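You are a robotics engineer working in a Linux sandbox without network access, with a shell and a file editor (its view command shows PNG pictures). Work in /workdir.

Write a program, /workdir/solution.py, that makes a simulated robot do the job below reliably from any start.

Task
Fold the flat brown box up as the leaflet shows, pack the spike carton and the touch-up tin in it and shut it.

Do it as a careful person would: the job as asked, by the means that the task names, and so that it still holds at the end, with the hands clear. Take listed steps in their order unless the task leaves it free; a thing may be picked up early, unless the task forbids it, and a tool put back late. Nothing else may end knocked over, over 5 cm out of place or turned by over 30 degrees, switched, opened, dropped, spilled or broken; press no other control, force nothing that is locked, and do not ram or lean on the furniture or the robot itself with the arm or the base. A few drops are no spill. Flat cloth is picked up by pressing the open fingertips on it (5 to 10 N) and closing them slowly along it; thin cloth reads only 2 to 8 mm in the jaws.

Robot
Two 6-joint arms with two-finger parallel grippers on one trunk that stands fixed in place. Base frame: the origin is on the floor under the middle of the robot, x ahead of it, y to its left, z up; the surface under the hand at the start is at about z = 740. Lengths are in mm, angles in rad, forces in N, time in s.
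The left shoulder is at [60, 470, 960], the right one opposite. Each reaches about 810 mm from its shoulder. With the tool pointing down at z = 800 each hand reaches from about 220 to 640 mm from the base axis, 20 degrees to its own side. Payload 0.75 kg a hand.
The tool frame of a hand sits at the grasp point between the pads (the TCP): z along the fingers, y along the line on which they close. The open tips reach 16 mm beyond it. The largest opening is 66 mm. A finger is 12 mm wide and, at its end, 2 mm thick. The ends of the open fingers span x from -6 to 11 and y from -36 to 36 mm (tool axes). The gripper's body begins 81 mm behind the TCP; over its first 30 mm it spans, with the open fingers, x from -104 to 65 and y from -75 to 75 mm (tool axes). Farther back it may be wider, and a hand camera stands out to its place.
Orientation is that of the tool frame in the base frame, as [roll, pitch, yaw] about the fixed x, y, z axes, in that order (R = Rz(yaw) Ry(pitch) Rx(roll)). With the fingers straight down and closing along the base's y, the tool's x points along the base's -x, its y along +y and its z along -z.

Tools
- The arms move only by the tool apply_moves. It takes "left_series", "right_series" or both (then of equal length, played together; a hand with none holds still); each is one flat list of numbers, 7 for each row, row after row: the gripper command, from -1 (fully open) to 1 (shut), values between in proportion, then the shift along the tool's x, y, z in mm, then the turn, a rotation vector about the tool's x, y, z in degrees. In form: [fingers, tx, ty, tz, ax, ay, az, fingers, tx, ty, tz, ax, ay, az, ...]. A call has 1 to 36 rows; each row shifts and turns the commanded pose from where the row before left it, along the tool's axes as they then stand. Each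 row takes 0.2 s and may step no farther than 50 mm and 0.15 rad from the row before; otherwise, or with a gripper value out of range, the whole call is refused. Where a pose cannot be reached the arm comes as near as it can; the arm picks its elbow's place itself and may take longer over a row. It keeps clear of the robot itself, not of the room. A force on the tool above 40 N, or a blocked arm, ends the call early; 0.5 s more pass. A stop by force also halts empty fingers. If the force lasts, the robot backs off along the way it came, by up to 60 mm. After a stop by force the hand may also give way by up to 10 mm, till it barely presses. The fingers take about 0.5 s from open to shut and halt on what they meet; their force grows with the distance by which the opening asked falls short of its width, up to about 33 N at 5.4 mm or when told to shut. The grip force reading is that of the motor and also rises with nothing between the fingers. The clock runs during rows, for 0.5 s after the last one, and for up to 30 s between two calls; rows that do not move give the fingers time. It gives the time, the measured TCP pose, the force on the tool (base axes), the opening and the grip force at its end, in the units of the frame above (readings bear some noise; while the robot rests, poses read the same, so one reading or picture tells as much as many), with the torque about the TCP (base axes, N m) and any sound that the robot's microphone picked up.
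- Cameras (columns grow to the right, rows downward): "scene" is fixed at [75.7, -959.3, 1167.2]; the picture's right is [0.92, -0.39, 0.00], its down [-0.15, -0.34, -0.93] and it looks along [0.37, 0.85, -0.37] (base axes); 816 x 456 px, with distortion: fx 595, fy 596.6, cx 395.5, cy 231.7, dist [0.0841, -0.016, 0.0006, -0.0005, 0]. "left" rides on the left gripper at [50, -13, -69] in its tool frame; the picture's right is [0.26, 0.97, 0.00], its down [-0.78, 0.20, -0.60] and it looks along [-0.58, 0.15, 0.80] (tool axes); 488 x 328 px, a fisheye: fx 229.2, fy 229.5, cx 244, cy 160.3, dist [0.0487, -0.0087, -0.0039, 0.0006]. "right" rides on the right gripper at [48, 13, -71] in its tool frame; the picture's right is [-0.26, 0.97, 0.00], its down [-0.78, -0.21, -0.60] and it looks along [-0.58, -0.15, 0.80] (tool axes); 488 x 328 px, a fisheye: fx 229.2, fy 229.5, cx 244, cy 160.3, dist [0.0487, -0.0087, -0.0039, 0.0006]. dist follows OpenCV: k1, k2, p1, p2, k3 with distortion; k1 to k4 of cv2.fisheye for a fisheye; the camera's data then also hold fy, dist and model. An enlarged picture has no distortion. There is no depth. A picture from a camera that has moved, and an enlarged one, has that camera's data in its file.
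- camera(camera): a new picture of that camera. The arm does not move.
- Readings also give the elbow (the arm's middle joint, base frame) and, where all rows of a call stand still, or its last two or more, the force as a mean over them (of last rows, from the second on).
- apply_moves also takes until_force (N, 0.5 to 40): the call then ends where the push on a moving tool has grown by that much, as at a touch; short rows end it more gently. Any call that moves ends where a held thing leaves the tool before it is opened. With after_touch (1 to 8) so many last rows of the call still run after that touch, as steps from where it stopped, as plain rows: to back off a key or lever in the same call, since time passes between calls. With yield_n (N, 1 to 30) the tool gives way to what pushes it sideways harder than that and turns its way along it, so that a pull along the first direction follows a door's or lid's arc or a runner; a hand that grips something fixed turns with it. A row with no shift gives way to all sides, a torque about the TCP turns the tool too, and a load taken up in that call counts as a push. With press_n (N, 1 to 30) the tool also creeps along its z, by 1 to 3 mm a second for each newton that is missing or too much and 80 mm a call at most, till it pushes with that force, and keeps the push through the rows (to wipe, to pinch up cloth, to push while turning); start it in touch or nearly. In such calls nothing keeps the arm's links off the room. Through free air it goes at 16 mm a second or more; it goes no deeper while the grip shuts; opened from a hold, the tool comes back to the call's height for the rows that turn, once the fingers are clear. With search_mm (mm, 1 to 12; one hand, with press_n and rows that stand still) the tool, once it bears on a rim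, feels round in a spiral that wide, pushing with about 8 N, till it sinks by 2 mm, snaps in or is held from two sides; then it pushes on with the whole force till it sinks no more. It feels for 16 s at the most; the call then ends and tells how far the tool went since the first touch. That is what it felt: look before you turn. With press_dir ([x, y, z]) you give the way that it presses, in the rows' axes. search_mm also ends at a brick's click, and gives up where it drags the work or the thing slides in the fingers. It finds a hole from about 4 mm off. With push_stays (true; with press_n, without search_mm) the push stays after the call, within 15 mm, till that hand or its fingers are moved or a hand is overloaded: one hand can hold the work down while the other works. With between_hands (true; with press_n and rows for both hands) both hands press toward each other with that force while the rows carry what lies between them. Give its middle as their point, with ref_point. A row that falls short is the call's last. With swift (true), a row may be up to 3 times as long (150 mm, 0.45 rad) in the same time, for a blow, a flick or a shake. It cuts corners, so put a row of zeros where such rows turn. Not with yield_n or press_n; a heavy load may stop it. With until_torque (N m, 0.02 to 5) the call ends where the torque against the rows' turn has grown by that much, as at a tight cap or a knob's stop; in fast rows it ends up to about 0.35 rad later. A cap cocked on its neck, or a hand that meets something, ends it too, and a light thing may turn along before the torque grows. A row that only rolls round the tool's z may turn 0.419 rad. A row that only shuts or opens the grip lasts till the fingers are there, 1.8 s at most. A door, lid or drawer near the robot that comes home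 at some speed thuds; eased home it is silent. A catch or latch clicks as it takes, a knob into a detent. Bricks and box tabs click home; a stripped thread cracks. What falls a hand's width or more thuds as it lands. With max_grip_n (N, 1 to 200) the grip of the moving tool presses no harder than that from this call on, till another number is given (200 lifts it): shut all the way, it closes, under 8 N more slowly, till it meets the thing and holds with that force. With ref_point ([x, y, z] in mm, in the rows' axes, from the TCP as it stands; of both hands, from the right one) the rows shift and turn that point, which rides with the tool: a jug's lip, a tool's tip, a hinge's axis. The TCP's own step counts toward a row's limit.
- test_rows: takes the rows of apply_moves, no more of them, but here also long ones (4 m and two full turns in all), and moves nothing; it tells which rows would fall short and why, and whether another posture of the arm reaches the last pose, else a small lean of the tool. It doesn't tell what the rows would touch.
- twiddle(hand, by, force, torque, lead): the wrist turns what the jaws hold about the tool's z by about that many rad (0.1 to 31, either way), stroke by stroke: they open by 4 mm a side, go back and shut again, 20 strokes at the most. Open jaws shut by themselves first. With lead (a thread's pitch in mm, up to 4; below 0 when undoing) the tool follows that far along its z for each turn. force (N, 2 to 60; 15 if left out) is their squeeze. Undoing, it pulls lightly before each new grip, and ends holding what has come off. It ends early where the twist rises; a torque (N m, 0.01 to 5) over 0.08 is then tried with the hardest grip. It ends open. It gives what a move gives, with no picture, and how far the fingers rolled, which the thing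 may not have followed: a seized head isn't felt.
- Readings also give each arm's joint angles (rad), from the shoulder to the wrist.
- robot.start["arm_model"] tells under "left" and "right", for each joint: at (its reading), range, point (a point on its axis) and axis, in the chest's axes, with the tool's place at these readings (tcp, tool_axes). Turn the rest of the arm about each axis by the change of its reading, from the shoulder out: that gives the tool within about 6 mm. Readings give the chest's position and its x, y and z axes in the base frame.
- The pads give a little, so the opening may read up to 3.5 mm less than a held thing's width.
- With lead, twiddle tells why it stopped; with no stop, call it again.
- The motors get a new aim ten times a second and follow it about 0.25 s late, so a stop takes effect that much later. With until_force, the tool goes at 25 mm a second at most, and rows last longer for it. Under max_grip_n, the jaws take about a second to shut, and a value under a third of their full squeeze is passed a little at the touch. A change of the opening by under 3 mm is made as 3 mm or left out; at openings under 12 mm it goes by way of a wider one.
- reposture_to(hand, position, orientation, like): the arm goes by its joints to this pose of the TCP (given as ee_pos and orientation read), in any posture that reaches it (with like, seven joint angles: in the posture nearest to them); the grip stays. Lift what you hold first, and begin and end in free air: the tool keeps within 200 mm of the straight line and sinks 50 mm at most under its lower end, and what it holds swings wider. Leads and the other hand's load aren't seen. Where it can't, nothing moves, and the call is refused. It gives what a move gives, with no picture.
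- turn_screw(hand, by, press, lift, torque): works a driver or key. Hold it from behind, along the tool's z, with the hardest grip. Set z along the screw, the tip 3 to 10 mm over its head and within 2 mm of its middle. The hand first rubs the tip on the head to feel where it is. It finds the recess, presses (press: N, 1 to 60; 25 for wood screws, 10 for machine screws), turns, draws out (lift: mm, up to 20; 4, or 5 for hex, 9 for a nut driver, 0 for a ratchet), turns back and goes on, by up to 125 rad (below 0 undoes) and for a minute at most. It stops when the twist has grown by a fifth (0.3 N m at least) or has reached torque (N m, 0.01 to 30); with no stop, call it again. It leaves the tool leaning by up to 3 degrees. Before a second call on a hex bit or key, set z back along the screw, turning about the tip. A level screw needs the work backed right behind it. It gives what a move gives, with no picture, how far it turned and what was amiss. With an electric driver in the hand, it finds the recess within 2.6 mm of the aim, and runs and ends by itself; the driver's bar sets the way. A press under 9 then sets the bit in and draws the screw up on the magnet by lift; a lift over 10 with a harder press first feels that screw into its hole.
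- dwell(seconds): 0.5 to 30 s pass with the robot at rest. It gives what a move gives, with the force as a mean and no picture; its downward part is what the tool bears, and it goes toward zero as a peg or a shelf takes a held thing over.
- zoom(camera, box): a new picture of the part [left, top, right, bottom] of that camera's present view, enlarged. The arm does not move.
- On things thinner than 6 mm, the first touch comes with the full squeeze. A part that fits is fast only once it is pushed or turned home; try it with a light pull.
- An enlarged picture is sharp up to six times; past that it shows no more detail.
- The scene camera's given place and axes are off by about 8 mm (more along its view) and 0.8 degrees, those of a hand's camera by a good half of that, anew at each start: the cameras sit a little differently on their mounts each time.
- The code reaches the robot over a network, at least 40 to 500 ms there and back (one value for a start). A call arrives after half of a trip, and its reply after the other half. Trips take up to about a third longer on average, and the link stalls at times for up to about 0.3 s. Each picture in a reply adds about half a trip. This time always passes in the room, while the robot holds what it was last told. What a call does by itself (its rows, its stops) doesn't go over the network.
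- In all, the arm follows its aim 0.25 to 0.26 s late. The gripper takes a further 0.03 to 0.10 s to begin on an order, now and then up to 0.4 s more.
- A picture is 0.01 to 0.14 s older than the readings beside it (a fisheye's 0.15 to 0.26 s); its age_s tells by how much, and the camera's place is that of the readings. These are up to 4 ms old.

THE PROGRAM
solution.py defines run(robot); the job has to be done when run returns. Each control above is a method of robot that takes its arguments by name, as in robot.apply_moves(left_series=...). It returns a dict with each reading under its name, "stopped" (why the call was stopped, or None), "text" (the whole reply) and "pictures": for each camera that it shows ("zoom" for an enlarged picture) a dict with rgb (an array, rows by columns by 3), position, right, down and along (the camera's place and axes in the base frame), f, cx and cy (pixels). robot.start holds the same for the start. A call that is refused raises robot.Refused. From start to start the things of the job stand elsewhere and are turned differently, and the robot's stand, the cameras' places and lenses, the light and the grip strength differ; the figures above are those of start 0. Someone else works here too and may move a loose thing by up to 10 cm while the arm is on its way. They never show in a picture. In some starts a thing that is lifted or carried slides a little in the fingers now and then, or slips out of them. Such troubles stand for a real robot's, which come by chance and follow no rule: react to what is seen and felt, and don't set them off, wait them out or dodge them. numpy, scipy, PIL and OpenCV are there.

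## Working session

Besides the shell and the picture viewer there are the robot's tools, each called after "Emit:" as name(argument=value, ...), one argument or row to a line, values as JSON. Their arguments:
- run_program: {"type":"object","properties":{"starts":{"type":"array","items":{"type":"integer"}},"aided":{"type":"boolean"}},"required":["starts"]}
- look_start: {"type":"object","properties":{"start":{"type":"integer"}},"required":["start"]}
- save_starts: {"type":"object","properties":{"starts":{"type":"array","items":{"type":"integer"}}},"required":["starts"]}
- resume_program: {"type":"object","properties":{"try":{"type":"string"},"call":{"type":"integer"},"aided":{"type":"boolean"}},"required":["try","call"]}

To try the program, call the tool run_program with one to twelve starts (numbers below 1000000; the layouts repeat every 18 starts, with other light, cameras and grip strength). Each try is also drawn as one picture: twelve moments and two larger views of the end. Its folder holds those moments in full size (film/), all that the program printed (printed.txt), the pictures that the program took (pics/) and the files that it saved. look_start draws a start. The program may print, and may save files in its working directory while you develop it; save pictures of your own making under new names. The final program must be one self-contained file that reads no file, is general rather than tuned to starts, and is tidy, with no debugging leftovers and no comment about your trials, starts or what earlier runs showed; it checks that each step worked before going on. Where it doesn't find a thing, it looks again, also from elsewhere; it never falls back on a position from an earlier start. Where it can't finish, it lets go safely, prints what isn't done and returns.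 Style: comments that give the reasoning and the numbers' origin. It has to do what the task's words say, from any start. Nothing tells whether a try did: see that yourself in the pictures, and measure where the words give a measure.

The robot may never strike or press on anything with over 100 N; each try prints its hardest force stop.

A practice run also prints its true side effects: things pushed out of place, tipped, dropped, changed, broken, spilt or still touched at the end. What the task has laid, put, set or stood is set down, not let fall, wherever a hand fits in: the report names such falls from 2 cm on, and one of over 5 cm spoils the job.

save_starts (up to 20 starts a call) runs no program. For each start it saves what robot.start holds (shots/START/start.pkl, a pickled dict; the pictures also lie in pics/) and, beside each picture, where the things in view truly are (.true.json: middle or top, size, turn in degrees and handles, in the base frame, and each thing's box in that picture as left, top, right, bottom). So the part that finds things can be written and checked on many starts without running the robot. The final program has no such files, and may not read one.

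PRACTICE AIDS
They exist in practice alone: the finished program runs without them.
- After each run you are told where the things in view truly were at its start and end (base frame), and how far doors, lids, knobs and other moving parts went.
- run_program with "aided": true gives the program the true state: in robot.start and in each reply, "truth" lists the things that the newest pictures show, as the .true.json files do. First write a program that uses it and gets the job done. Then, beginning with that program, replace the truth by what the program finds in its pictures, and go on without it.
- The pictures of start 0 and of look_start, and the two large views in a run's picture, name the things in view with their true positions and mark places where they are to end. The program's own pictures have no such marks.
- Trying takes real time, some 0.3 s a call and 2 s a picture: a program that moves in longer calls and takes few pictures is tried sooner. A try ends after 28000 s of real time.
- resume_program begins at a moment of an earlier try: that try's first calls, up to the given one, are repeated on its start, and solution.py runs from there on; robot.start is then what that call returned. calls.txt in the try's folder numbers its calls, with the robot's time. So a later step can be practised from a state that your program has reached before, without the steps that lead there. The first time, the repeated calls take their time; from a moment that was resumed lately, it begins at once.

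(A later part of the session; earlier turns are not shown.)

```bash
cd /workdir; cat src/e_vision.py src/g_sight.py src/h_items.py | cut -c1-170
```

```text
# ---------------------------------------------------------------- seeing

CARD_TINT = 0.45                # log(red / blue) of the card, over that of the bench
CORNERS = np.array([[9.7, -33, 15.3], [9.7, 33, 15.3]])     # corners of the open fingertips nearest the camera


def pick(image, uv):
    """Image values at pixel positions of any shape; 0 outside."""
    flat = np.ascontiguousarray(uv, np.float32).reshape(-1, 2)
    rows = np.pad(flat, ((0, 512 - len(flat) % 512), (0, 0))).reshape(-1, 512, 2)
    values = cv2.remap(image, rows, None, cv2.INTER_LINEAR)
    return values.reshape(-1, *image.shape[2:])[:len(flat)].reshape(uv.shape[:-1] + image.shape[2:])


class View:
    """One picture. `given` is where its camera is said to be, T where it is believed to be."""

    def __init__(self, name, picture, tool, bench=None):
        self.name, self.lens, self.tool = name, picture, tool
        self.T = self.given = pose(np.column_stack([picture[k] for k in ('right', 'down', 'along')]), picture['position'])
        rgb = cv2.GaussianBlur(picture['rgb'].astype(np.float32), (0, 0), 0.7) + 2
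        self.size = rgb.shape[:2]
        tint, light = np.log(rgb[..., 0] / rgb[..., 2]), np.log(rgb.mean(2))
        self.bench = self.bench_colour(tint, light) if bench is None else bench
        self.tint, self.light = (tint - self.bench[0]) / CARD_TINT, light - self.bench[1]
        # The robot is dark grey and hides what is behind it. Shaded card is as dark, but the redder for it,
        # the print on the items is blue, and thin dark lines are the card's cut edges.
        dark = (self.light < np.where(self.tint > -0.6, -0.85, -2)) & (self.tint + self.light < 0)
        dark = cv2.morphologyEx(np.uint8(dark), cv2.MORPH_OPEN, np.ones((5, 5), np.uint8))
        self.known = 1 - cv2.dilate(dark, np.ones((5, 5), np.uint8)).astype(np.float32)
        self.card = np.clip(self.tint, 0, 1)
        self.vote = (2 * self.card - 1) * self.known

    def bench_colour(self, tint, light):
        """The bench is the least red of the large, bright areas in front of the robot."""
        grid = np.stack(np.meshgrid(np.arange(220, 640, 8), np.arange(-380, 200, 8), [TABLE]), -1).reshape(-1, 3)
        uv = self.project(grid)
        uv = uv[((uv > 2) & (uv < np.array(self.size[::-1]) - 3)).all(1)]
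        tints, lights = pick(tint, uv), pick(light, uv)
        bright = lights > np.percentile(lights, 80) - 0.6
        grey = bright & (np.abs(tints - np.percentile(tints[bright], 15)) < 0.1)
        return np.median(tints[grey]), np.median(lights[grey])

    def project(self, points, T=None):
        x, y, z = np.moveaxis(xf(inv(self.T if T is None else T), points), -1, 0)
        lens, k = self.lens, self.lens.get('dist')
        if lens.get('model') == 'fisheye':
            r = np.hypot(x, y) + 1e-9
            t = np.minimum(np.arctan2(r, z), 1.6)
            t2 = t * t
            scale = t * (1 + t2 * (k[0] + t2 * (k[1] + t2 * (k[2] + t2 * k[3])))) / r
            x, y = x * scale, y * scale
        else:
            x, y = x / np.maximum(z, 1), y / np.maximum(z, 1)
            if k is not None:
                r2 = np.minimum(x * x + y * y, 1.5)
                scale = 1 + r2 * (k[0] + r2 * (k[1] + r2 * k[4]))
                x, y = (x * scale + 2 * k[2] * x * y + k[3] * (r2 + 2 * x * x),
                        y * scale + k[2] * (r2 + 2 * y * y) + 2 * k[3] * x * y)
        return np.stack([lens['cx'] + lens['f'] * x, lens['cy'] + lens.get('fy', lens['f']) * y], -1)

    def cover(self, where):
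        """The pixels that the card would cover."""
        mask = np.zeros(self.size, np.uint8)
        for T, points in zip(where, RINGS):
            low, high = (np.clip(16 * self.project(xf(T, points + z * UP)), -1e5, 1e5) for z in (0, CARD))
            for ring in (low, (low + high) / 2, high):
                cv2.fillPoly(mask, [ring.astype(np.int32)], 1, shift=4)
        return mask.astype(np.float32)

    def outline(self, where):
        """The card's silhouette: panels, flat points, pixels, outward normals and pixels per mm."""
        a, b, c = (self.project(lying(where, RIM_PANEL, RIM + step)) for step in (0, CARD * UP, RIM_WAY))
        scale = np.linalg.norm(c - a, axis=1, keepdims=True) + 1e-9
        normal = (c - a)[:, ::-1] * [1, -1] / scale
        mask, found = self.cover(where), []
        for n in (normal, -normal):
            outer = (dot(b - a, n) > 0)[:, None]
            uv = np.where(outer, b, a)
            free = pick(mask, uv[:, None] + n[:, None] * np.array([2.0, 4.0, 6.0])[:, None]).max(1) < 0.3
            found.append(np.c_[RIM_PANEL, RIM + outer * CARD * UP, uv, n, scale][free & (pick(mask, uv - n) > 0.5)])
        found = np.vstack(found)
        return found[:, 0].astype(int), found[:, 1:4], found[:, 4:6], found[:, 6:8], found[:, 8]

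    def edges(self, uv, normal, reach):
        """Along each normal: how far off the step from card to bench lies, if there is one, and if it could show."""
        steps = np.arange(-reach - 4, reach + 5)
        line = uv[:, None] + normal[:, None] * steps[:, None]
        values, known = pick(self.card, line), pick(self.known, line)
        n = 2 * reach + 3
        drop = sum(values[:, 3 - i:3 - i + n] - values[:, 3 + i:3 + i + n] for i in (1, 2, 3)) / 3
        clear = np.min([known[:, i:i + n] for i in range(7)], 0) > 0.5
        rank = np.where(clear, drop * (1 - 0.4 * (steps[3:-3] / reach) ** 2), 0)[:, 1:-1]
        rows, best = np.arange(len(uv)), rank.argmax(1) + 1
        before, peak, after = (drop[rows, best + i] for i in (-1, 0, 1))
        fine = np.clip(0.5 * (before - after) / np.minimum(before - 2 * peak + after, -1e-3), -1, 1)
        return steps[3:-3][best] + fine, clear[rows, best] & (peak > 0.35), clear[:, reach + 1]

    def fingertips(self, others):
        """The top corners of the open fingers, which stay dark wedges whatever passes behind them."""
        light = np.max([view.light for view in [self] + others], 0)
        corners = []
        for guess, way in zip(self.project(xf(self.tool, CORNERS)), ((0.5, -0.87), (-0.35, -0.94))):
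            u, v = (guess - (45, 40)).astype(int)
            patch = cv2.resize(np.exp(light[v:v + 85, u:u + 90]), None, fx=4, fy=4)
            dark, bright = np.percentile(patch, [4, 60])
            _, labels, stats, _ = cv2.connectedComponentsWithStats((patch < 0.6 * dark + 0.4 * bright).astype(np.uint8))
            pixels = np.argwhere(labels == 1 + stats[1:, cv2.CC_STAT_AREA].argmax())[:, ::-1]
            out = pixels @ way
            corners.append((pixels[out > out.max() - 1].mean(0) + 0.5) / 4 - 0.5 + (u, v))
        return np.array(corners)

# ---------------------------------------------------------------- keeping track of box and cameras

BOX = np.arange(3)
OWN = {'scene': np.arange(3, 9), 'left': np.arange(9, 21), 'right': np.arange(21, 33)}
# Spreads in mm and degrees. The mounts' are the given ones; of the joints, the two rolls have the most play.
SCENE_DOUBT, MOUNT_DOUBT = [6, 6, 12, 0.6, 0.6, 0.6], [3, 3, 6.5, 0.35, 0.35, 0.35]
JOINT_DOUBT, JOINT_DRIFT = [1, 1, 1, 3.5, 1.5, 3.5], [0.12, 0.15, 0.2, 0.35, 0.3, 0.35]
# How far from the model's outline edges are sought in each round of a fit, in pixels.
NEAR, FAR = (16, 10, 6, 4), (34, 24, 16, 10, 6, 4)
# The share of the outline that was found, of how many points that could show; the state, its covariance; the fold angles.
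Fit = namedtuple('Fit', 'share count x P angles')


class Sight:
    """A Kalman filter over the box's place (x, y, yaw), the cameras' mounts and the joints' offsets.

    Every picture of the box tells where that hand truly is, for the card's outline is known."""

    def __init__(self, robot, arms):
        self.robot, self.arms, self.bench, self.chart = robot, arms, {}, None
        self.x = np.zeros(33)
        self.P = np.diag(np.r_[np.ones(3), SCENE_DOUBT, np.tile(MOUNT_DOUBT + JOINT_DOUBT, 2)] ** 2)

    def camera(self, view, x):
        own = x[OWN[view.name]]
        T = view.given @ pose(turned(own[3:6]), own[:3])
        return T if view.name == 'scene' else bent(view.name, view.tool, own[6:]) @ inv(view.tool) @ T

    def view(self, name):
        tool = self.arms.read(name) if name in HANDS else None
        view = View(name, self.robot.camera(camera=name)['pictures'][name], tool, self.bench.get(name))
        self.bench.setdefault(name, view.bench)
        view.T = self.camera(view, self.x)
        return view

    def expect(self, place, mm, deg):
        """The box may have moved: it is about there now."""
        self.x[BOX], self.P[BOX], self.P[:, BOX] = place, 0, 0
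        self.P[BOX, BOX] = mm ** 2, mm ** 2, deg ** 2

    def loosen(self, mm, deg):
        """The box may have been pushed by this much."""
        self.P[BOX, BOX] += mm ** 2, mm ** 2, deg ** 2

    def suppose(self, B):
        """The box has been taken there."""
        self.x[BOX], self.arms.frame = place_of(B), on_table(*place_of(B))

    def mount(self, views):
        """Finds a hand camera's place on its mount from where the fingertips show."""
        view, own = views[0], OWN[views[0].name][:6]
        seen, corners = view.fingertips(views[1:]).ravel(), xf(view.tool, CORNERS)
        shown = lambda m: view.project(corners, view.given @ pose(turned(m[3:]), m[:3])).ravel()
        m, stiff = np.zeros(6), np.diag(1 / np.array(MOUNT_DOUBT) ** 2)
        for _ in range(4):
            J = np.array([shown(m + 0.01 * e) - shown(m) for e in np.eye(6)]) / 0.01
            m += np.linalg.solve(J @ J.T + stiff, J @ (seen - shown(m)) - stiff @ m)
        if np.abs(seen - shown(m)).max() < 2.5:
            self.x[own], self.P[np.ix_(own, own)] = m, np.linalg.inv(J @ J.T + stiff)

    def backed(self, view, points):
        """Which of these points show in front of the bench; floor and wall have the card's colour."""
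        ray = points - view.T[:3, 3]
        return on_bench(self.chart, points + ray * (TABLE - points[:, 2:]) / np.minimum(ray[:, 2:], -1)) > 8

    def fit(self, views, angles, reaches=NEAR, start=None):
        """Robust least squares on the distances from the model's outline to the card's edge in the pictures.

        The angles of bent creases are fitted too, by a few degrees."""
        P, names = self.P.copy(), [name for name in PANELS if abs(angles[name]) > 2]
        for name in {view.name for view in views} - {'scene'}:
            P[OWN[name][6:], OWN[name][6:]] += np.square(JOINT_DRIFT)
        stiff = block_diag(np.linalg.inv(P), np.eye(len(names)) / 3.0 ** 2)
        prior = np.r_[self.x, [angles[name] for name in names]]
        panels = lambda z: posed(on_table(*z[BOX]), {**angles, **dict(zip(names, z[33:]))})
        z, steps = np.r_[self.x if start is None else start, prior[33:]], 0.01 * np.eye(len(prior))
        for reach in reaches:
            where, rows, hits, count = panels(z), [], 0, 0
            shapes = {k: panels(z + steps[k]) for k in np.r_[BOX, 33:len(z)]}
            for view in views:
                view.T = self.camera(view, z)
                panel, flat, uv, normal, scale = view.outline(where)
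                off, found, could = view.edges(uv, normal, reach)
                if self.chart is not None:
                    backed = self.backed(view, lying(where, panel, flat))
                    found, could = found & backed, could & backed
                hits, count = hits + (found & could & (np.abs(off) < 1.5 + 1.5 * scale)).sum(), count + could.sum()
                panel, flat, uv, normal = panel[found], flat[found], uv[found], normal[found]
                J, points = np.zeros((len(z), len(uv))), lying(where, panel, flat)
                for k, shape in shapes.items():
                    J[k] = dot(view.project(lying(shape, panel, flat)) - uv, normal) / 0.01
                for k in OWN[view.name]:
                    J[k] = dot(view.project(points, self.camera(view, z + steps[k])) - uv, normal) / 0.01
                # An edge is good to about a pixel and a millimetre; neighbours share their errors, hence the factor.
                rows.append((J, off[found], 1.5 * (0.7 + scale[found]) * max(1, reach / 6)))
            J, off, sigma = (np.concatenate(part, -1) for part in zip(*rows))
            change = np.zeros(len(z))
            for _ in range(4):
                weight = 1 / (sigma ** 2 * (1 + ((off - change @ J) / (0.25 * reach)) ** 2))
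                H = stiff + (J * weight) @ J.T
                change = np.linalg.solve(H, stiff @ (prior - z) + J @ (weight * off))
            z = z + change
        return Fit(hits / max(count, 1), count, z[:33], np.linalg.inv(H)[:33, :33], {**angles, **dict(zip(names, z[33:]))})

    def placed(self, views, x):
        """The views, with their cameras where this state has them."""
        for view in views:
            view.T = self.camera(view, x)
        return views

    def accept(self, fit, views):
        self.x, self.P = fit.x, fit.P
        self.arms.frame, self.arms.offset = on_table(*fit.x[BOX]), {h: fit.x[OWN[h][6:]] for h in HANDS}
        self.placed(views, fit.x)


def search_box(views, angles, xs, ys, yaws):
    """The place on this grid at which the card shows inside the model's outline and none around it."""
    points = card(angles, above=-9)
    around = np.stack(np.meshgrid(np.arange(-180, 181, 22), np.arange(-235, 380, 22), [0]), -1).reshape(-1, 3)
    distance = cdist(around[:, :2], points[:, :2]).min(1)
    inside, around = points[::9], around[(distance > 14) & (distance < 42)]
    points = np.vstack([inside, around])
    weight = np.r_[np.full(len(inside), 1 / len(inside)), np.full(len(around), -1 / len(around))]
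    shifts = np.stack(np.meshgrid(xs, ys, [0]), -1).reshape(-1, 1, 3)
    scores = np.array([sum(pick(view.vote, view.project(shifts + xf(on_table(0, 0, yaw), points))) @ weight for view in views)
                       for yaw in yaws])
    i, j = np.unravel_index(scores.argmax(), scores.shape)
    return np.array([*shifts[j, 0, :2], yaws[i]])

# ---------------------------------------------------------------- the bench and the things on it

# Where the hands look from at first. Fingertip (left hand; the right one mirrors it), way and angle of
# the lean, and the line on which the jaws close.
SURVEY = [(np.array([400, 330, 230]), np.array([0, 1]), 16, np.array([1, 0, 0])),
          (np.array([370, 150, 260]), np.array([-1, 0]), 12, np.array([0, 1, 0])),
          (np.array([350, 120, 170]), np.array([0, -1]), 20, np.array([0, 1, 0]))]
SHIFTS = (0, 0, 0), (50, 15, -10), (-45, 45, 0)     # of these places, to look again from elsewhere
# An item's frame lies under its middle; the jaws close along its y. Sizes as measured in pictures.
CARTON, TIN = 'spike carton', 'touch-up tin'
ITEM_WIDTH, ITEM_HEIGHT = {CARTON: 50.0, TIN: 54.0}, 20.5
ITEM_POINTS = {CARTON: spread(whole([(47.5, -25), (47.5, 25)]), 12) + 18 * UP,
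               TIN: spread([27 * np.array(cs(a)) for a in range(0, 360, 30)], 14) + 18 * UP}
BENCH_X, BENCH_Y = np.arange(180, 760, 5.0), np.arange(-560, 480, 5.0)
BENCH_CELLS = np.stack(np.meshgrid(BENCH_X, BENCH_Y, indexing='ij'), -1)


def on_bench(chart, points):
    """What a chart of the bench says at these points."""
    return pick(chart, (points[..., [1, 0]] - [BENCH_Y[0], BENCH_X[0]]) / 5)


def from_above(views, xs, ys, height, layers):
    """Some layers of the views, laid on a level plane and averaged, and how well each cell was seen."""
    grid = np.stack(np.meshgrid(xs, ys, [TABLE + height], indexing='ij'), -1)[:, :, 0]
    total, weight = 0, 1e-9
    for view in views:
        uv, ray = view.project(grid), grid - view.T[:3, 3]
        # Near, steep views count most: they are sharp, and tall things hide little in them.
        w = pick(view.known, uv) * (ray[..., 2] / dot(ray, ray) * 300) ** 4 * (ray @ view.T[:3, 2] > 0)
        total, weight = total + pick(np.dstack(layers(view)), uv).reshape(*w.shape, -1) * w[..., None], weight + w
    return total / weight[..., None], weight


def item_marks(name, x, y):
    """The tests for an item at these points of its frame: (layer, where it is high, where it is low)."""
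    if name == TIN:
        r = np.hypot(x, y)
        return [(0, r < 21, (r > 22) & (r < 30))]
    top, near = (abs(x) < 47.5) & (abs(y) < 25), (abs(x) < 56) & (abs(y) < 33)
    stripe = top & (y > 9)
    return [(0, stripe, near & ~stripe & (y > 0)), (1, top & ~stripe, near & ~top | stripe)]


def find_item(views, name, xs, ys, yaws):
    """The best place for an item on this grid, and how well it fits. The tin's lid is blue; the
    carton is white with a blue stripe along one side."""
    step = xs[1] - xs[0]
    pad = step * np.arange(1, int(66 / step))
    wide = [np.r_[v[0] - pad[::-1], v, v[-1] + pad] for v in (xs, ys)]
    layers = lambda view: [np.clip(-view.tint / 0.6 - 0.3, 0, 1), np.clip(view.light / 0.5, -1.5, 1)]
    picture = from_above(views, *wide, ITEM_HEIGHT, layers)[0].astype(np.float32)
    u, v = np.meshgrid(*[np.r_[-pad[::-1], 0, pad]] * 2, indexing='ij')
    best = -1.0, None
    for yaw in yaws if name == CARTON else [0]:
        c, s = cs(yaw)
        scores = [cv2.matchTemplate(np.ascontiguousarray(picture[..., layer]), np.float32(high / high.sum() - low / low.sum()), cv2.TM_CCORR)
                  for layer, high, low in item_marks(name, c * u + s * v, c * v - s * u)]
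        score = np.prod(np.clip(scores, 0, 1), 0) ** (1 / len(scores))
        i, j = np.unravel_index(score.argmax(), score.shape)
        best = max(best, (score[i, j], (xs[i], ys[j], yaw)), key=lambda entry: entry[0])
    return best


def locate_item(views, name, near=None, within=0):
    """The pose of an item, looked for near a place or all over the bench; None if it does not show."""
    xs, ys = (np.arange(190, 700, 4.0), np.arange(-540, 460, 4.0)) if near is None else (v + np.arange(-within, within + 1, 4.0) for v in near[:2])
    x, y, yaw = find_item(views, name, xs, ys, range(0, 360, 10))[1]
    fine = np.arange(-6, 6.1, 1.0)
    score, place = find_item(views, name, x + fine, y + fine, yaw + 1.5 * fine)
    return on_table(*place) if score > 0.5 else None       # a whole item scores 0.6 to 0.9, other things 0.4 at most


def bare(view):
    """The pixels that look like bench, grey and even, and those far enough from the robot's outline to tell."""
    contrast = cv2.morphologyEx(cv2.GaussianBlur(view.light, (0, 0), 1.0), cv2.MORPH_GRADIENT, np.ones((5, 5), np.uint8))
    tells = cv2.erode(view.known, np.ones((9, 9), np.uint8))
    return [tells * ((abs(view.tint) < 0.35) & (view.light > -0.5) & (contrast < 0.13)), tells]


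def bench_map(views, covered):
    """For each cell its distance from the rim of the free bench, and points of the fixtures at that rim.

    covered: points of the box and the items, under which the bench is free too."""
    share, weight = from_above(views, BENCH_X, BENCH_Y, 0, bare)
    free, weight = np.uint8(share[..., 0] > 0.5 * share[..., 1]), weight * share[..., 1]
    for x, y, z in covered:
        cv2.circle(free, (round((y - BENCH_Y[0]) / 5), round((x - BENCH_X[0]) / 5)), 4 if z < TABLE + 6 else 6, 1, -1)
    _, labels, stats, _ = cv2.connectedComponentsWithStats(cv2.morphologyEx(free, cv2.MORPH_OPEN, np.ones((7, 7), np.uint8)))
    free = binary_fill_holes(labels == 1 + stats[1:, cv2.CC_STAT_AREA].argmax())
    # Beyond the bench's left end is air. The leaflet and the rack stand at the back; neither is tall at its foot.
    end = BENCH_Y[free[(BENCH_X > 300) & (BENCH_X < 550)].mean(0) > 0.5].max()
    x, y = np.meshgrid(BENCH_X, BENCH_Y, indexing='ij')
    depth = 5 * distance_transform_edt(~free) * ((x > 450) & (y < end - 30) & (weight > 1e-2))
    fixtures = [np.c_[x[ring], y[ring], np.full(ring.sum(), TABLE + z)][::3]
                for z, inside in ((30, 10), (95, 35)) for ring in [(depth >= inside) & (depth < inside + 5)]]
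    return np.float32(5 * distance_transform_edt(np.pad(free, 1))[1:-1, 1:-1]), np.vstack(fixtures)
```

```bash
cd /workdir; cp solution.py dev/final_v4.py; md5sum solution.py
```

```text
19164522d59af1a81dba108fbc9cfe99  solution.py
```

Emit:
run_program(
  starts=[1082,1083,1084,1085,1086,1087,1088,1089,1090,1091,1092,1093],
)

```text
start 1082: the program ran to its end; ended at 1215 s after 558 calls; force stops 0; side effects: none; picture: runs/106_start1082/film.png
truly, at the start (base frame, mm): flat brown box middle [415.0, -198.0, 741.0], turned 18.0 degrees; spike carton middle [339.0, 221.0, 750.0], turned -23.0 degrees; flat brown box inside top [415.0, -197.0, 743.0], turned 18.0 degrees; touch-up tin middle [308.0, 45.0, 753.0], turned 28.0 degrees; flat brown box lid flap middle [317.0, 95.0, 741.0], turned to 0.0 degrees (shut 90.0, open 0.0); flat brown box left side middle [308.0, -234.0, 741.0], turned to 0.0 degrees (shut 90.0, open 0.0); flat brown box lid middle [348.0, 2.0, 741.0], turned to -0.0 degrees (shut 90.0, open 0.0); flat brown box right lid wing middle [444.0, 38.0, 741.0], turned to 0.0 degrees (shut 90.0, open 0.0); flat brown box left back ear middle [274.0, -132.0, 741.0], turned to 0.0 degrees (shut 90.0, open 0.0); flat brown box back wall middle [381.0, -96.0, 741.0], turned to -0.0 degrees (shut 90.0, open 0.0); flat brown box left front ear middle [342.0, -336.0, 741.0], turned to 0.0 degrees (shut 90.0, open 0.0); flat brown box front wall middle [450.0, -301.0, 741.0], turned to 0.0 degrees (shut 90.0, open 0.0); flat brown box left lid wing middle [250.0, -27.0, 741.0], turned to 0.0 degrees (shut 90.0, open 0.0); flat brown box wall top middle [459.0, -329.0, 741.0], turned to 0.0 degrees (shut 90.0, open 0.0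); flat brown box right side middle [523.0, -163.0, 742.0], turned to -0.0 degrees (shut 90.0, open 0.0); flat brown box inner wall middle [468.0, -357.0, 741.0], turned to 0.0 degrees (shut 90.0, open 0.0)
truly, at the end (base frame, mm): flat brown box middle [408.0, -22.0, 741.0], turned -2.0 degrees; blue spike middle [501.0, -505.0, 785.0], turned -90.0 degrees; flat brown box wall top middle [406.0, -100.0, 795.0], turned to 89.6 degrees (shut 90.0, open 0.0); blue spike middle [551.0, -505.0, 785.0], turned -90.0 degrees; flat brown box front wall middle [406.0, -103.0, 768.0], turned to 89.5 degrees (shut 90.0, open 0.0); flat brown box inner wall middle [406.0, -96.0, 768.0], turned to 89.6 degrees (shut 90.0, open 0.0); blue spike middle [603.0, -505.0, 785.0], turned -90.0 degrees; drilled block middle [578.0, -505.0, 760.0], turned -90.0 degrees; flat brown box back wall middle [410.0, 61.0, 768.0], turned to 87.8 degrees (shut 90.0, open 0.0); flat brown box left back ear middle [353.0, 58.0, 768.0], turned to 89.5 degrees (shut 90.0, open 0.0); flat brown box lid middle [408.0, -15.0, 791.0], turned to 94.5 degrees (shut 90.0, open 0.0); blue spike middle [657.0, -505.0, 785.0], turned -90.0 degrees; flat brown box left side middle [321.0, -19.0, 768.0], turned to 89.7 degrees (shut 90.0, open 0.0); flat brown box left lid wing middle [329.0, -15.0, 771.0], turned to 98.1 degrees (shut 90.0, open 0.0); flat brown box right side middle [494.0, -24.0, 768.0], turned to 89.7 degrees (shut 90.0, open 0.0)
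truly, parts that move: flat brown box lid flap turns from 90 (shut) to 0 (open) degrees: 0 at the start, 0 to 119.8 on the way, 85.3 at the end; flat brown box left side turns from 90 (shut) to 0 (open) degrees: 0 at the start, 0 to 160.8 on the way, 89.7 at the end; flat brown box lid turns from 90 (shut) to 0 (open) degrees: -0 at the start, -1.1 to 94.7 on the way, 94.5 at the end; flat brown box right lid wing turns from 90 (shut) to 0 (open) degrees: 0 at the start, 0 to 172 on the way, 99.4 at the end; flat brown box left back ear turns from 90 (shut) to 0 (open) degrees: 0 at the start, -77.5 to 139.1 on the way, 89.5 at the end; flat brown box back wall turns from 90 (shut) to 0 (open) degrees: -0 at the start, -1.7 to 90.5 on the way, 87.8 at the end; flat brown box left front ear turns from 90 (shut) to 0 (open) degrees: 0 at the start, -77.5 to 138.4 on the way, 89.6 at the end; flat brown box front wall turns from 90 (shut) to 0 (open) degrees: 0 at the start, 0 to 90.9 on the way, 89.5 at the end
The box is packed and shut.

start 1083: the program ran to its end; ended at 1104 s after 556 calls; force stops 0; side effects: none; picture: runs/106_start1083/film.png
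truly, at the start (base frame, mm): flat brown box middle [442.0, 9.0, 742.0], turned -164.0 degrees; spike carton middle [620.0, 271.0, 750.0], turned 24.0 degrees; flat brown box inside top [442.0, 8.0, 743.0], turned -164.0 degrees; touch-up tin middle [347.0, 264.0, 750.0], turned 120.0 degrees; flat brown box inner wall middle [395.0, 170.0, 742.0], turned to 0.0 degrees (shut 90.0, open 0.0); flat brown box right side middle [333.0, -23.0, 742.0], turned to -0.0 degrees (shut 90.0, open 0.0); flat brown box wall top middle [403.0, 142.0, 742.0], turned to -0.0 degrees (shut 90.0, open 0.0); flat brown box right back ear middle [364.0, -126.0, 742.0], turned to -0.0 degrees (shut 90.0, open 0.0); flat brown box right front ear middle [303.0, 81.0, 742.0], turned to -0.0 degrees (shut 90.0, open 0.0); flat brown box left front ear middle [520.0, 144.0, 742.0], turned to -0.0 degrees (shut 90.0, open 0.0); flat brown box front wall middle [411.0, 113.0, 742.0], turned to 0.0 degrees (shut 90.0, open 0.0); flat brown box back wall middle [473.0, -94.0, 742.0], turned to -0.1 degrees (shut 90.0, open 0.0); flat brown box right lid wing middle [404.0, -225.0, 741.0], turned to -0.0 degrees (shut 90.0, open 0.0); flat brown box lid middle [502.0, -193.0, 741.0], turned to 0.1 degrees (shut 90.0, open 0.0); flat brown box left side middle [551.0, 41.0, 742.0], turned to -0.0 degrees (shut 90.0, open 0.0); flat brown box left back ear middle [581.0, -62.0, 742.0], turned to -0.0 degrees (shut 90.0, open 0.0)
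truly, at the end (base frame, mm): flat brown box middle [405.0, 14.0, 741.0], turned -178.0 degrees; blue spike middle [501.0, -405.0, 785.0], turned -90.0 degrees; blue spike middle [551.0, -405.0, 785.0], turned -90.0 degrees; blue spike middle [603.0, -405.0, 785.0], turned -90.0 degrees; drilled block middle [578.0, -405.0, 760.0], turned -90.0 degrees; flat brown box wall top middle [402.0, 92.0, 795.0], turned to 87.2 degrees (shut 90.0, open 0.0); flat brown box front wall middle [402.0, 96.0, 768.0], turned to 89.5 degrees (shut 90.0, open 0.0); flat brown box right front ear middle [345.0, 90.0, 768.0], turned to 89.6 degrees (shut 90.0, open 0.0); flat brown box inner wall middle [403.0, 88.0, 769.0], turned to 92.0 degrees (shut 90.0, open 0.0); blue spike middle [657.0, -405.0, 785.0], turned -90.0 degrees; flat brown box back wall middle [409.0, -69.0, 768.0], turned to 87.8 degrees (shut 90.0, open 0.0); flat brown box lid middle [406.0, 7.0, 791.0], turned to 94.6 degrees (shut 90.0, open 0.0); flat brown box right side middle [319.0, 10.0, 768.0], turned to 89.7 degrees (shut 90.0, open 0.0); flat brown box right lid wing middle [327.0, 6.0, 771.0], turned to 98.0 degrees (shut 90.0, open 0.0); flat brown box left side middle [492.0, 17.0, 768.0], turned to 89.7 degrees (shut 90.0, open 0.0); short shutter middle [548.0, -700.0, 806.0], turned -90.0 degrees
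truly, parts that move: flat brown box inner wall turns from 90 (shut) to 0 (open) degrees: 0 at the start, 0 to 109.3 on the way, 92 at the end; flat brown box right side turns from 90 (shut) to 0 (open) degrees: -0 at the start, -0 to 160.6 on the way, 89.7 at the end; flat brown box wall top turns from 90 (shut) to 0 (open) degrees: -0 at the start, -0.1 to 97.2 on the way, 87.2 at the end; flat brown box right back ear turns from 90 (shut) to 0 (open) degrees: -0 at the start, -76.9 to 141 on the way, 89.5 at the end; flat brown box right front ear turns from 90 (shut) to 0 (open) degrees: -0 at the start, -76.9 to 139.2 on the way, 89.6 at the end; flat brown box left front ear turns from 90 (shut) to 0 (open) degrees: -0 at the start, -78.8 to 139.7 on the way, 89.6 at the end; flat brown box front wall turns from 90 (shut) to 0 (open) degrees: 0 at the start, -0.1 to 91.6 on the way, 89.5 at the end; flat brown box back wall turns from 90 (shut) to 0 (open) degrees: -0.1 at the start, -1.5 to 90.5 on the way, 87.8 at the end
The box is packed and shut.

start 1084: the program ran to its end; ended at 1099 s after 541 calls; force stops 0; side effects: none; picture: runs/106_start1084/film.png
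truly, at the start (base frame, mm): flat brown box middle [428.0, -48.0, 741.0], turned 39.0 degrees; spike carton middle [625.0, 221.0, 750.0], turned 93.0 degrees; flat brown box inside top [427.0, -47.0, 743.0], turned 39.0 degrees; touch-up tin middle [354.0, 295.0, 750.0], turned -46.0 degrees; flat brown box left side middle [340.0, -119.0, 741.0], turned to -0.0 degrees (shut 90.0, open 0.0); flat brown box left back ear middle [273.0, -35.0, 741.0], turned to 0.0 degrees (shut 90.0, open 0.0); flat brown box back wall middle [360.0, 36.0, 741.0], turned to -0.0 degrees (shut 90.0, open 0.0); flat brown box left front ear middle [407.0, -203.0, 741.0], turned to -0.0 degrees (shut 90.0, open 0.0); flat brown box front wall middle [496.0, -133.0, 741.0], turned to -0.0 degrees (shut 90.0, open 0.0); flat brown box left lid wing middle [214.0, 55.0, 741.0], turned to 0.0 degrees (shut 90.0, open 0.0); flat brown box right lid wing middle [374.0, 183.0, 741.0], turned to 0.0 degrees (shut 90.0, open 0.0); flat brown box lid middle [296.0, 116.0, 741.0], turned to 0.0 degrees (shut 90.0, open 0.0); flat brown box right side middle [516.0, 22.0, 741.0], turned to -0.0 degrees (shut 90.0, open 0.0); flat brown box wall top middle [515.0, -156.0, 741.0], turned to -0.0 degrees (shut 90.0, open 0.0); flat brown box right back ear middle [449.0, 106.0, 741.0], turned to 0.0 degrees (shut 90.0, open 0.0); flat brown box inner wall middle [533.0, -179.0, 741.0], turned to -0.0 degrees (shut 90.0, open 0.0)
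truly, at the end (base frame, mm): flat brown box middle [410.0, -23.0, 741.0], turned -1.0 degrees; blue spike middle [501.0, -405.0, 785.0], turned -90.0 degrees; blue spike middle [551.0, -405.0, 785.0], turned -90.0 degrees; blue spike middle [603.0, -405.0, 785.0], turned -90.0 degrees; flat brown box wall top middle [408.0, -102.0, 795.0], turned to 90.5 degrees (shut 90.0, open 0.0); drilled block middle [578.0, -405.0, 760.0], turned -90.0 degrees; flat brown box front wall middle [408.0, -105.0, 768.0], turned to 89.5 degrees (shut 90.0, open 0.0); flat brown box inner wall middle [408.0, -98.0, 768.0], turned to 88.8 degrees (shut 90.0, open 0.0); blue spike middle [657.0, -405.0, 785.0], turned -90.0 degrees; flat brown box back wall middle [411.0, 59.0, 768.0], turned to 87.8 degrees (shut 90.0, open 0.0); flat brown box left back ear middle [354.0, 56.0, 768.0], turned to 89.5 degrees (shut 90.0, open 0.0); flat brown box lid middle [410.0, -16.0, 791.0], turned to 94.7 degrees (shut 90.0, open 0.0); flat brown box left side middle [323.0, -22.0, 768.0], turned to 89.7 degrees (shut 90.0, open 0.0); flat brown box left lid wing middle [331.0, -17.0, 771.0], turned to 98.2 degrees (shut 90.0, open 0.0); flat brown box right side middle [496.0, -25.0, 768.0], turned to 89.7 degrees (shut 90.0, open 0.0); short shutter middle [548.0, -700.0, 806.0], turned -90.0 degrees
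truly, parts that move: flat brown box left side turns from 90 (shut) to 0 (open) degrees: -0 at the start, -0 to 160.5 on the way, 89.7 at the end; flat brown box left back ear turns from 90 (shut) to 0 (open) degrees: 0 at the start, -76.2 to 141.9 on the way, 89.5 at the end; flat brown box back wall turns from 90 (shut) to 0 (open) degrees: -0 at the start, -1.4 to 90.5 on the way, 87.8 at the end; flat brown box left front ear turns from 90 (shut) to 0 (open) degrees: -0 at the start, -76.3 to 141.3 on the way, 89.6 at the end; flat brown box front wall turns from 90 (shut) to 0 (open) degrees: -0 at the start, -1.4 to 90.6 on the way, 89.5 at the end; flat brown box left lid wing turns from 90 (shut) to 0 (open) degrees: 0 at the start, 0 to 172 on the way, 98.2 at the end; flat brown box right lid wing turns from 90 (shut) to 0 (open) degrees: 0 at the start, 0 to 172 on the way, 99.3 at the end; flat brown box lid turns from 90 (shut) to 0 (open) degrees: 0 at the start, -0.9 to 94.7 on the way, 94.7 at the end
The box is packed and shut.

start 1085: the program ran to its end; ended at 1332 s after 674 calls; force stops 0; side effects: none; picture: runs/106_start1085/film.png
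truly, at the start (base frame, mm): flat brown box middle [474.0, -116.0, 742.0], turned -177.0 degrees; spike carton middle [405.0, 150.0, 750.0], turned -43.0 degrees; flat brown box inside top [474.0, -118.0, 743.0], turned -177.0 degrees; touch-up tin middle [600.0, 105.0, 750.0], turned -175.0 degrees; flat brown box right side middle [361.0, -122.0, 742.0], turned to -0.0 degrees (shut 90.0, open 0.0); flat brown box right back ear middle [366.0, -229.0, 742.0], turned to -0.0 degrees (shut 90.0, open 0.0); flat brown box right front ear middle [356.0, -14.0, 742.0], turned to -0.0 degrees (shut 90.0, open 0.0); flat brown box back wall middle [479.0, -224.0, 742.0], turned to -0.1 degrees (shut 90.0, open 0.0); flat brown box front wall middle [469.0, -8.0, 742.0], turned to 0.0 degrees (shut 90.0, open 0.0); flat brown box wall top middle [467.0, 22.0, 742.0], turned to -0.0 degrees (shut 90.0, open 0.0); flat brown box right lid wing middle [382.0, -335.0, 741.0], turned to -0.0 degrees (shut 90.0, open 0.0); flat brown box inner wall middle [466.0, 51.0, 742.0], turned to 0.0 degrees (shut 90.0, open 0.0); flat brown box lid middle [484.0, -327.0, 741.0], turned to 0.1 degrees (shut 90.0, open 0.0); flat brown box left side middle [587.0, -111.0, 742.0], turned to -0.0 degrees (shut 90.0, open 0.0); flat brown box left back ear middle [592.0, -218.0, 742.0], turned to -0.0 degrees (shut 90.0, open 0.0); flat brown box left front ear middle [582.0, -3.0, 742.0], turned to -0.0 degrees (shut 90.0, open 0.0)
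truly, at the end (base frame, mm): flat brown box middle [408.0, 20.0, 741.0], turned -179.0 degrees; blue spike middle [501.0, -505.0, 785.0], turned -90.0 degrees; blue spike middle [551.0, -505.0, 785.0], turned -90.0 degrees; flat brown box wall top middle [406.0, 99.0, 795.0], turned to 88.9 degrees (shut 90.0, open 0.0); flat brown box front wall middle [406.0, 102.0, 768.0], turned to 89.5 degrees (shut 90.0, open 0.0); flat brown box right front ear middle [349.0, 97.0, 768.0], turned to 89.6 degrees (shut 90.0, open 0.0); flat brown box inner wall middle [407.0, 95.0, 769.0], turned to 90.4 degrees (shut 90.0, open 0.0); blue spike middle [603.0, -505.0, 785.0], turned -90.0 degrees; drilled block middle [578.0, -505.0, 760.0], turned -90.0 degrees; flat brown box back wall middle [410.0, -63.0, 768.0], turned to 87.8 degrees (shut 90.0, open 0.0); blue spike middle [657.0, -505.0, 785.0], turned -90.0 degrees; flat brown box lid middle [409.0, 13.0, 791.0], turned to 94.6 degrees (shut 90.0, open 0.0); flat brown box right side middle [322.0, 18.0, 768.0], turned to 89.7 degrees (shut 90.0, open 0.0); flat brown box right lid wing middle [329.0, 14.0, 771.0], turned to 98.3 degrees (shut 90.0, open 0.0); flat brown box left side middle [495.0, 22.0, 768.0], turned to 89.7 degrees (shut 90.0, open 0.0)
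truly, parts that move: flat brown box right side turns from 90 (shut) to 0 (open) degrees: -0 at the start, -0 to 160.5 on the way, 89.7 at the end; flat brown box right back ear turns from 90 (shut) to 0 (open) degrees: -0 at the start, -76.4 to 141.2 on the way, 89.5 at the end; flat brown box right front ear turns from 90 (shut) to 0 (open) degrees: -0 at the start, -76.4 to 138.4 on the way, 89.6 at the end; flat brown box back wall turns from 90 (shut) to 0 (open) degrees: -0.1 at the start, -1.8 to 90.5 on the way, 87.8 at the end; flat brown box front wall turns from 90 (shut) to 0 (open) degrees: 0 at the start, 0 to 91.5 on the way, 89.5 at the end; flat brown box wall top turns from 90 (shut) to 0 (open) degrees: -0 at the start, -0.1 to 98.5 on the way, 88.9 at the end; flat brown box right lid wing turns from 90 (shut) to 0 (open) degrees: -0 at the start, -0 to 172 on the way, 98.3 at the end; flat brown box inner wall turns from 90 (shut) to 0 (open) degrees: 0 at the start, 0 to 109.6 on the way, 90.4 at the end
Once more, near side: it did not come out right
Once more, spike carton: stopped in row 7 (left hand): the held thing left the tool; the commanded pose is now the measured one
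Once more, spike carton: stopped in row 8 (left hand): the held thing left the tool; the commanded pose is now the measured one
The box is packed and shut.

start 1086: the program ran to its end; ended at 1089 s after 519 calls; force stops 0; side effects: none; picture: runs/106_start1086/film.png
truly, at the start (base frame, mm): flat brown box middle [457.0, -54.0, 742.0], turned 16.0 degrees; spike carton middle [315.0, 187.0, 753.0], turned -82.0 degrees; flat brown box inside top [456.0, -52.0, 743.0], turned 16.0 degrees; touch-up tin middle [631.0, 266.0, 750.0], turned 34.0 degrees; flat brown box lid middle [397.0, 149.0, 741.0], turned to 0.0 degrees (shut 90.0, open 0.0); flat brown box lid flap middle [369.0, 243.0, 741.0], turned to 0.0 degrees (shut 90.0, open 0.0); flat brown box left lid wing middle [298.0, 123.0, 741.0], turned to 0.0 degrees (shut 90.0, open 0.0); flat brown box right lid wing middle [494.0, 181.0, 741.0], turned to 0.0 degrees (shut 90.0, open 0.0); flat brown box back wall middle [426.0, 50.0, 741.0], turned to -0.0 degrees (shut 90.0, open 0.0); flat brown box left side middle [348.0, -86.0, 741.0], turned to 0.0 degrees (shut 90.0, open 0.0); flat brown box left back ear middle [318.0, 17.0, 741.0], turned to 0.0 degrees (shut 90.0, open 0.0); flat brown box right back ear middle [535.0, 81.0, 742.0], turned to 0.0 degrees (shut 90.0, open 0.0); flat brown box left front ear middle [379.0, -189.0, 741.0], turned to 0.0 degrees (shut 90.0, open 0.0); flat brown box front wall middle [487.0, -158.0, 741.0], turned to 0.0 degrees (shut 90.0, open 0.0); flat brown box right side middle [565.0, -22.0, 742.0], turned to -0.0 degrees (shut 90.0, open 0.0); flat brown box wall top middle [496.0, -186.0, 741.0], turned to 0.0 degrees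 (shut 90.0, open 0.0)
truly, at the end (base frame, mm): flat brown box middle [405.0, -25.0, 741.0], turned -1.0 degrees; blue spike middle [551.0, -455.0, 785.0], turned -90.0 degrees; flat brown box wall top middle [403.0, -104.0, 794.0], turned to 91.0 degrees (shut 90.0, open 0.0); flat brown box front wall middle [403.0, -107.0, 768.0], turned to 89.5 degrees (shut 90.0, open 0.0); flat brown box inner wall middle [403.0, -100.0, 768.0], turned to 88.2 degrees (shut 90.0, open 0.0); blue spike middle [601.0, -455.0, 785.0], turned -90.0 degrees; flat brown box back wall middle [406.0, 57.0, 768.0], turned to 87.8 degrees (shut 90.0, open 0.0); flat brown box left back ear middle [349.0, 54.0, 768.0], turned to 89.5 degrees (shut 90.0, open 0.0); drilled block middle [628.0, -455.0, 760.0], turned -90.0 degrees; blue spike middle [653.0, -455.0, 785.0], turned -90.0 degrees; flat brown box lid middle [405.0, -18.0, 791.0], turned to 94.6 degrees (shut 90.0, open 0.0); flat brown box left side middle [318.0, -24.0, 768.0], turned to 89.7 degrees (shut 90.0, open 0.0); flat brown box left lid wing middle [326.0, -20.0, 771.0], turned to 98.2 degrees (shut 90.0, open 0.0); flat brown box right side middle [491.0, -27.0, 768.0], turned to 89.7 degrees (shut 90.0, open 0.0); blue spike middle [707.0, -455.0, 785.0], turned -90.0 degrees
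truly, parts that move: flat brown box lid turns from 90 (shut) to 0 (open) degrees: 0 at the start, -0.9 to 94.7 on the way, 94.6 at the end; flat brown box lid flap turns from 90 (shut) to 0 (open) degrees: 0 at the start, 0 to 118.1 on the way, 85.1 at the end; flat brown box left lid wing turns from 90 (shut) to 0 (open) degrees: 0 at the start, 0 to 172 on the way, 98.2 at the end; flat brown box right lid wing turns from 90 (shut) to 0 (open) degrees: 0 at the start, 0 to 172 on the way, 99 at the end; flat brown box back wall turns from 90 (shut) to 0 (open) degrees: -0 at the start, -1 to 90.5 on the way, 87.8 at the end; flat brown box left side turns from 90 (shut) to 0 (open) degrees: 0 at the start, 0 to 160.7 on the way, 89.7 at the end; flat brown box left back ear turns from 90 (shut) to 0 (open) degrees: 0 at the start, -77.1 to 142.1 on the way, 89.5 at the end; flat brown box right back ear turns from 90 (shut) to 0 (open) degrees: 0 at the start, -78.6 to 138.9 on the way, 89.5 at the end
The box is packed and shut.

start 1087: the program ran to its end; ended at 1275 s after 584 calls; force stops 0; side effects: none; picture: runs/106_start1087/film.png
truly, at the start (base frame, mm): flat brown box middle [457.0, -117.0, 742.0], turned 137.0 degrees; spike carton middle [465.0, 167.0, 750.0], turned 102.0 degrees; flat brown box inside top [456.0, -118.0, 743.0], turned 137.0 degrees; touch-up tin middle [336.0, 133.0, 750.0], turned -59.0 degrees; flat brown box back wall middle [383.0, -196.0, 742.0], turned to -0.1 degrees (shut 90.0, open 0.0); flat brown box left back ear middle [466.0, -273.0, 742.0], turned to -0.0 degrees (shut 90.0, open 0.0); flat brown box lid middle [312.0, -271.0, 741.0], turned to 0.1 degrees (shut 90.0, open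 0.0); flat brown box right back ear middle [301.0, -118.0, 742.0], turned to -0.0 degrees (shut 90.0, open 0.0); flat brown box left side middle [539.0, -195.0, 742.0], turned to -0.0 degrees (shut 90.0, open 0.0); flat brown box right side middle [374.0, -40.0, 742.0], turned to -0.0 degrees (shut 90.0, open 0.0); flat brown box left lid wing middle [385.0, -344.0, 741.0], turned to -0.0 degrees (shut 90.0, open 0.0); flat brown box right lid wing middle [235.0, -204.0, 741.0], turned to -0.0 degrees (shut 90.0, open 0.0); flat brown box front wall middle [531.0, -38.0, 742.0], turned to 0.0 degrees (shut 90.0, open 0.0); flat brown box right front ear middle [448.0, 38.0, 742.0], turned to -0.0 degrees (shut 90.0, open 0.0); flat brown box lid flap middle [245.0, -343.0, 741.0], turned to -0.0 degrees (shut 90.0, open 0.0); flat brown box left front ear middle [613.0, -116.0, 742.0], turned to -0.0 degrees (shut 90.0, open 0.0)
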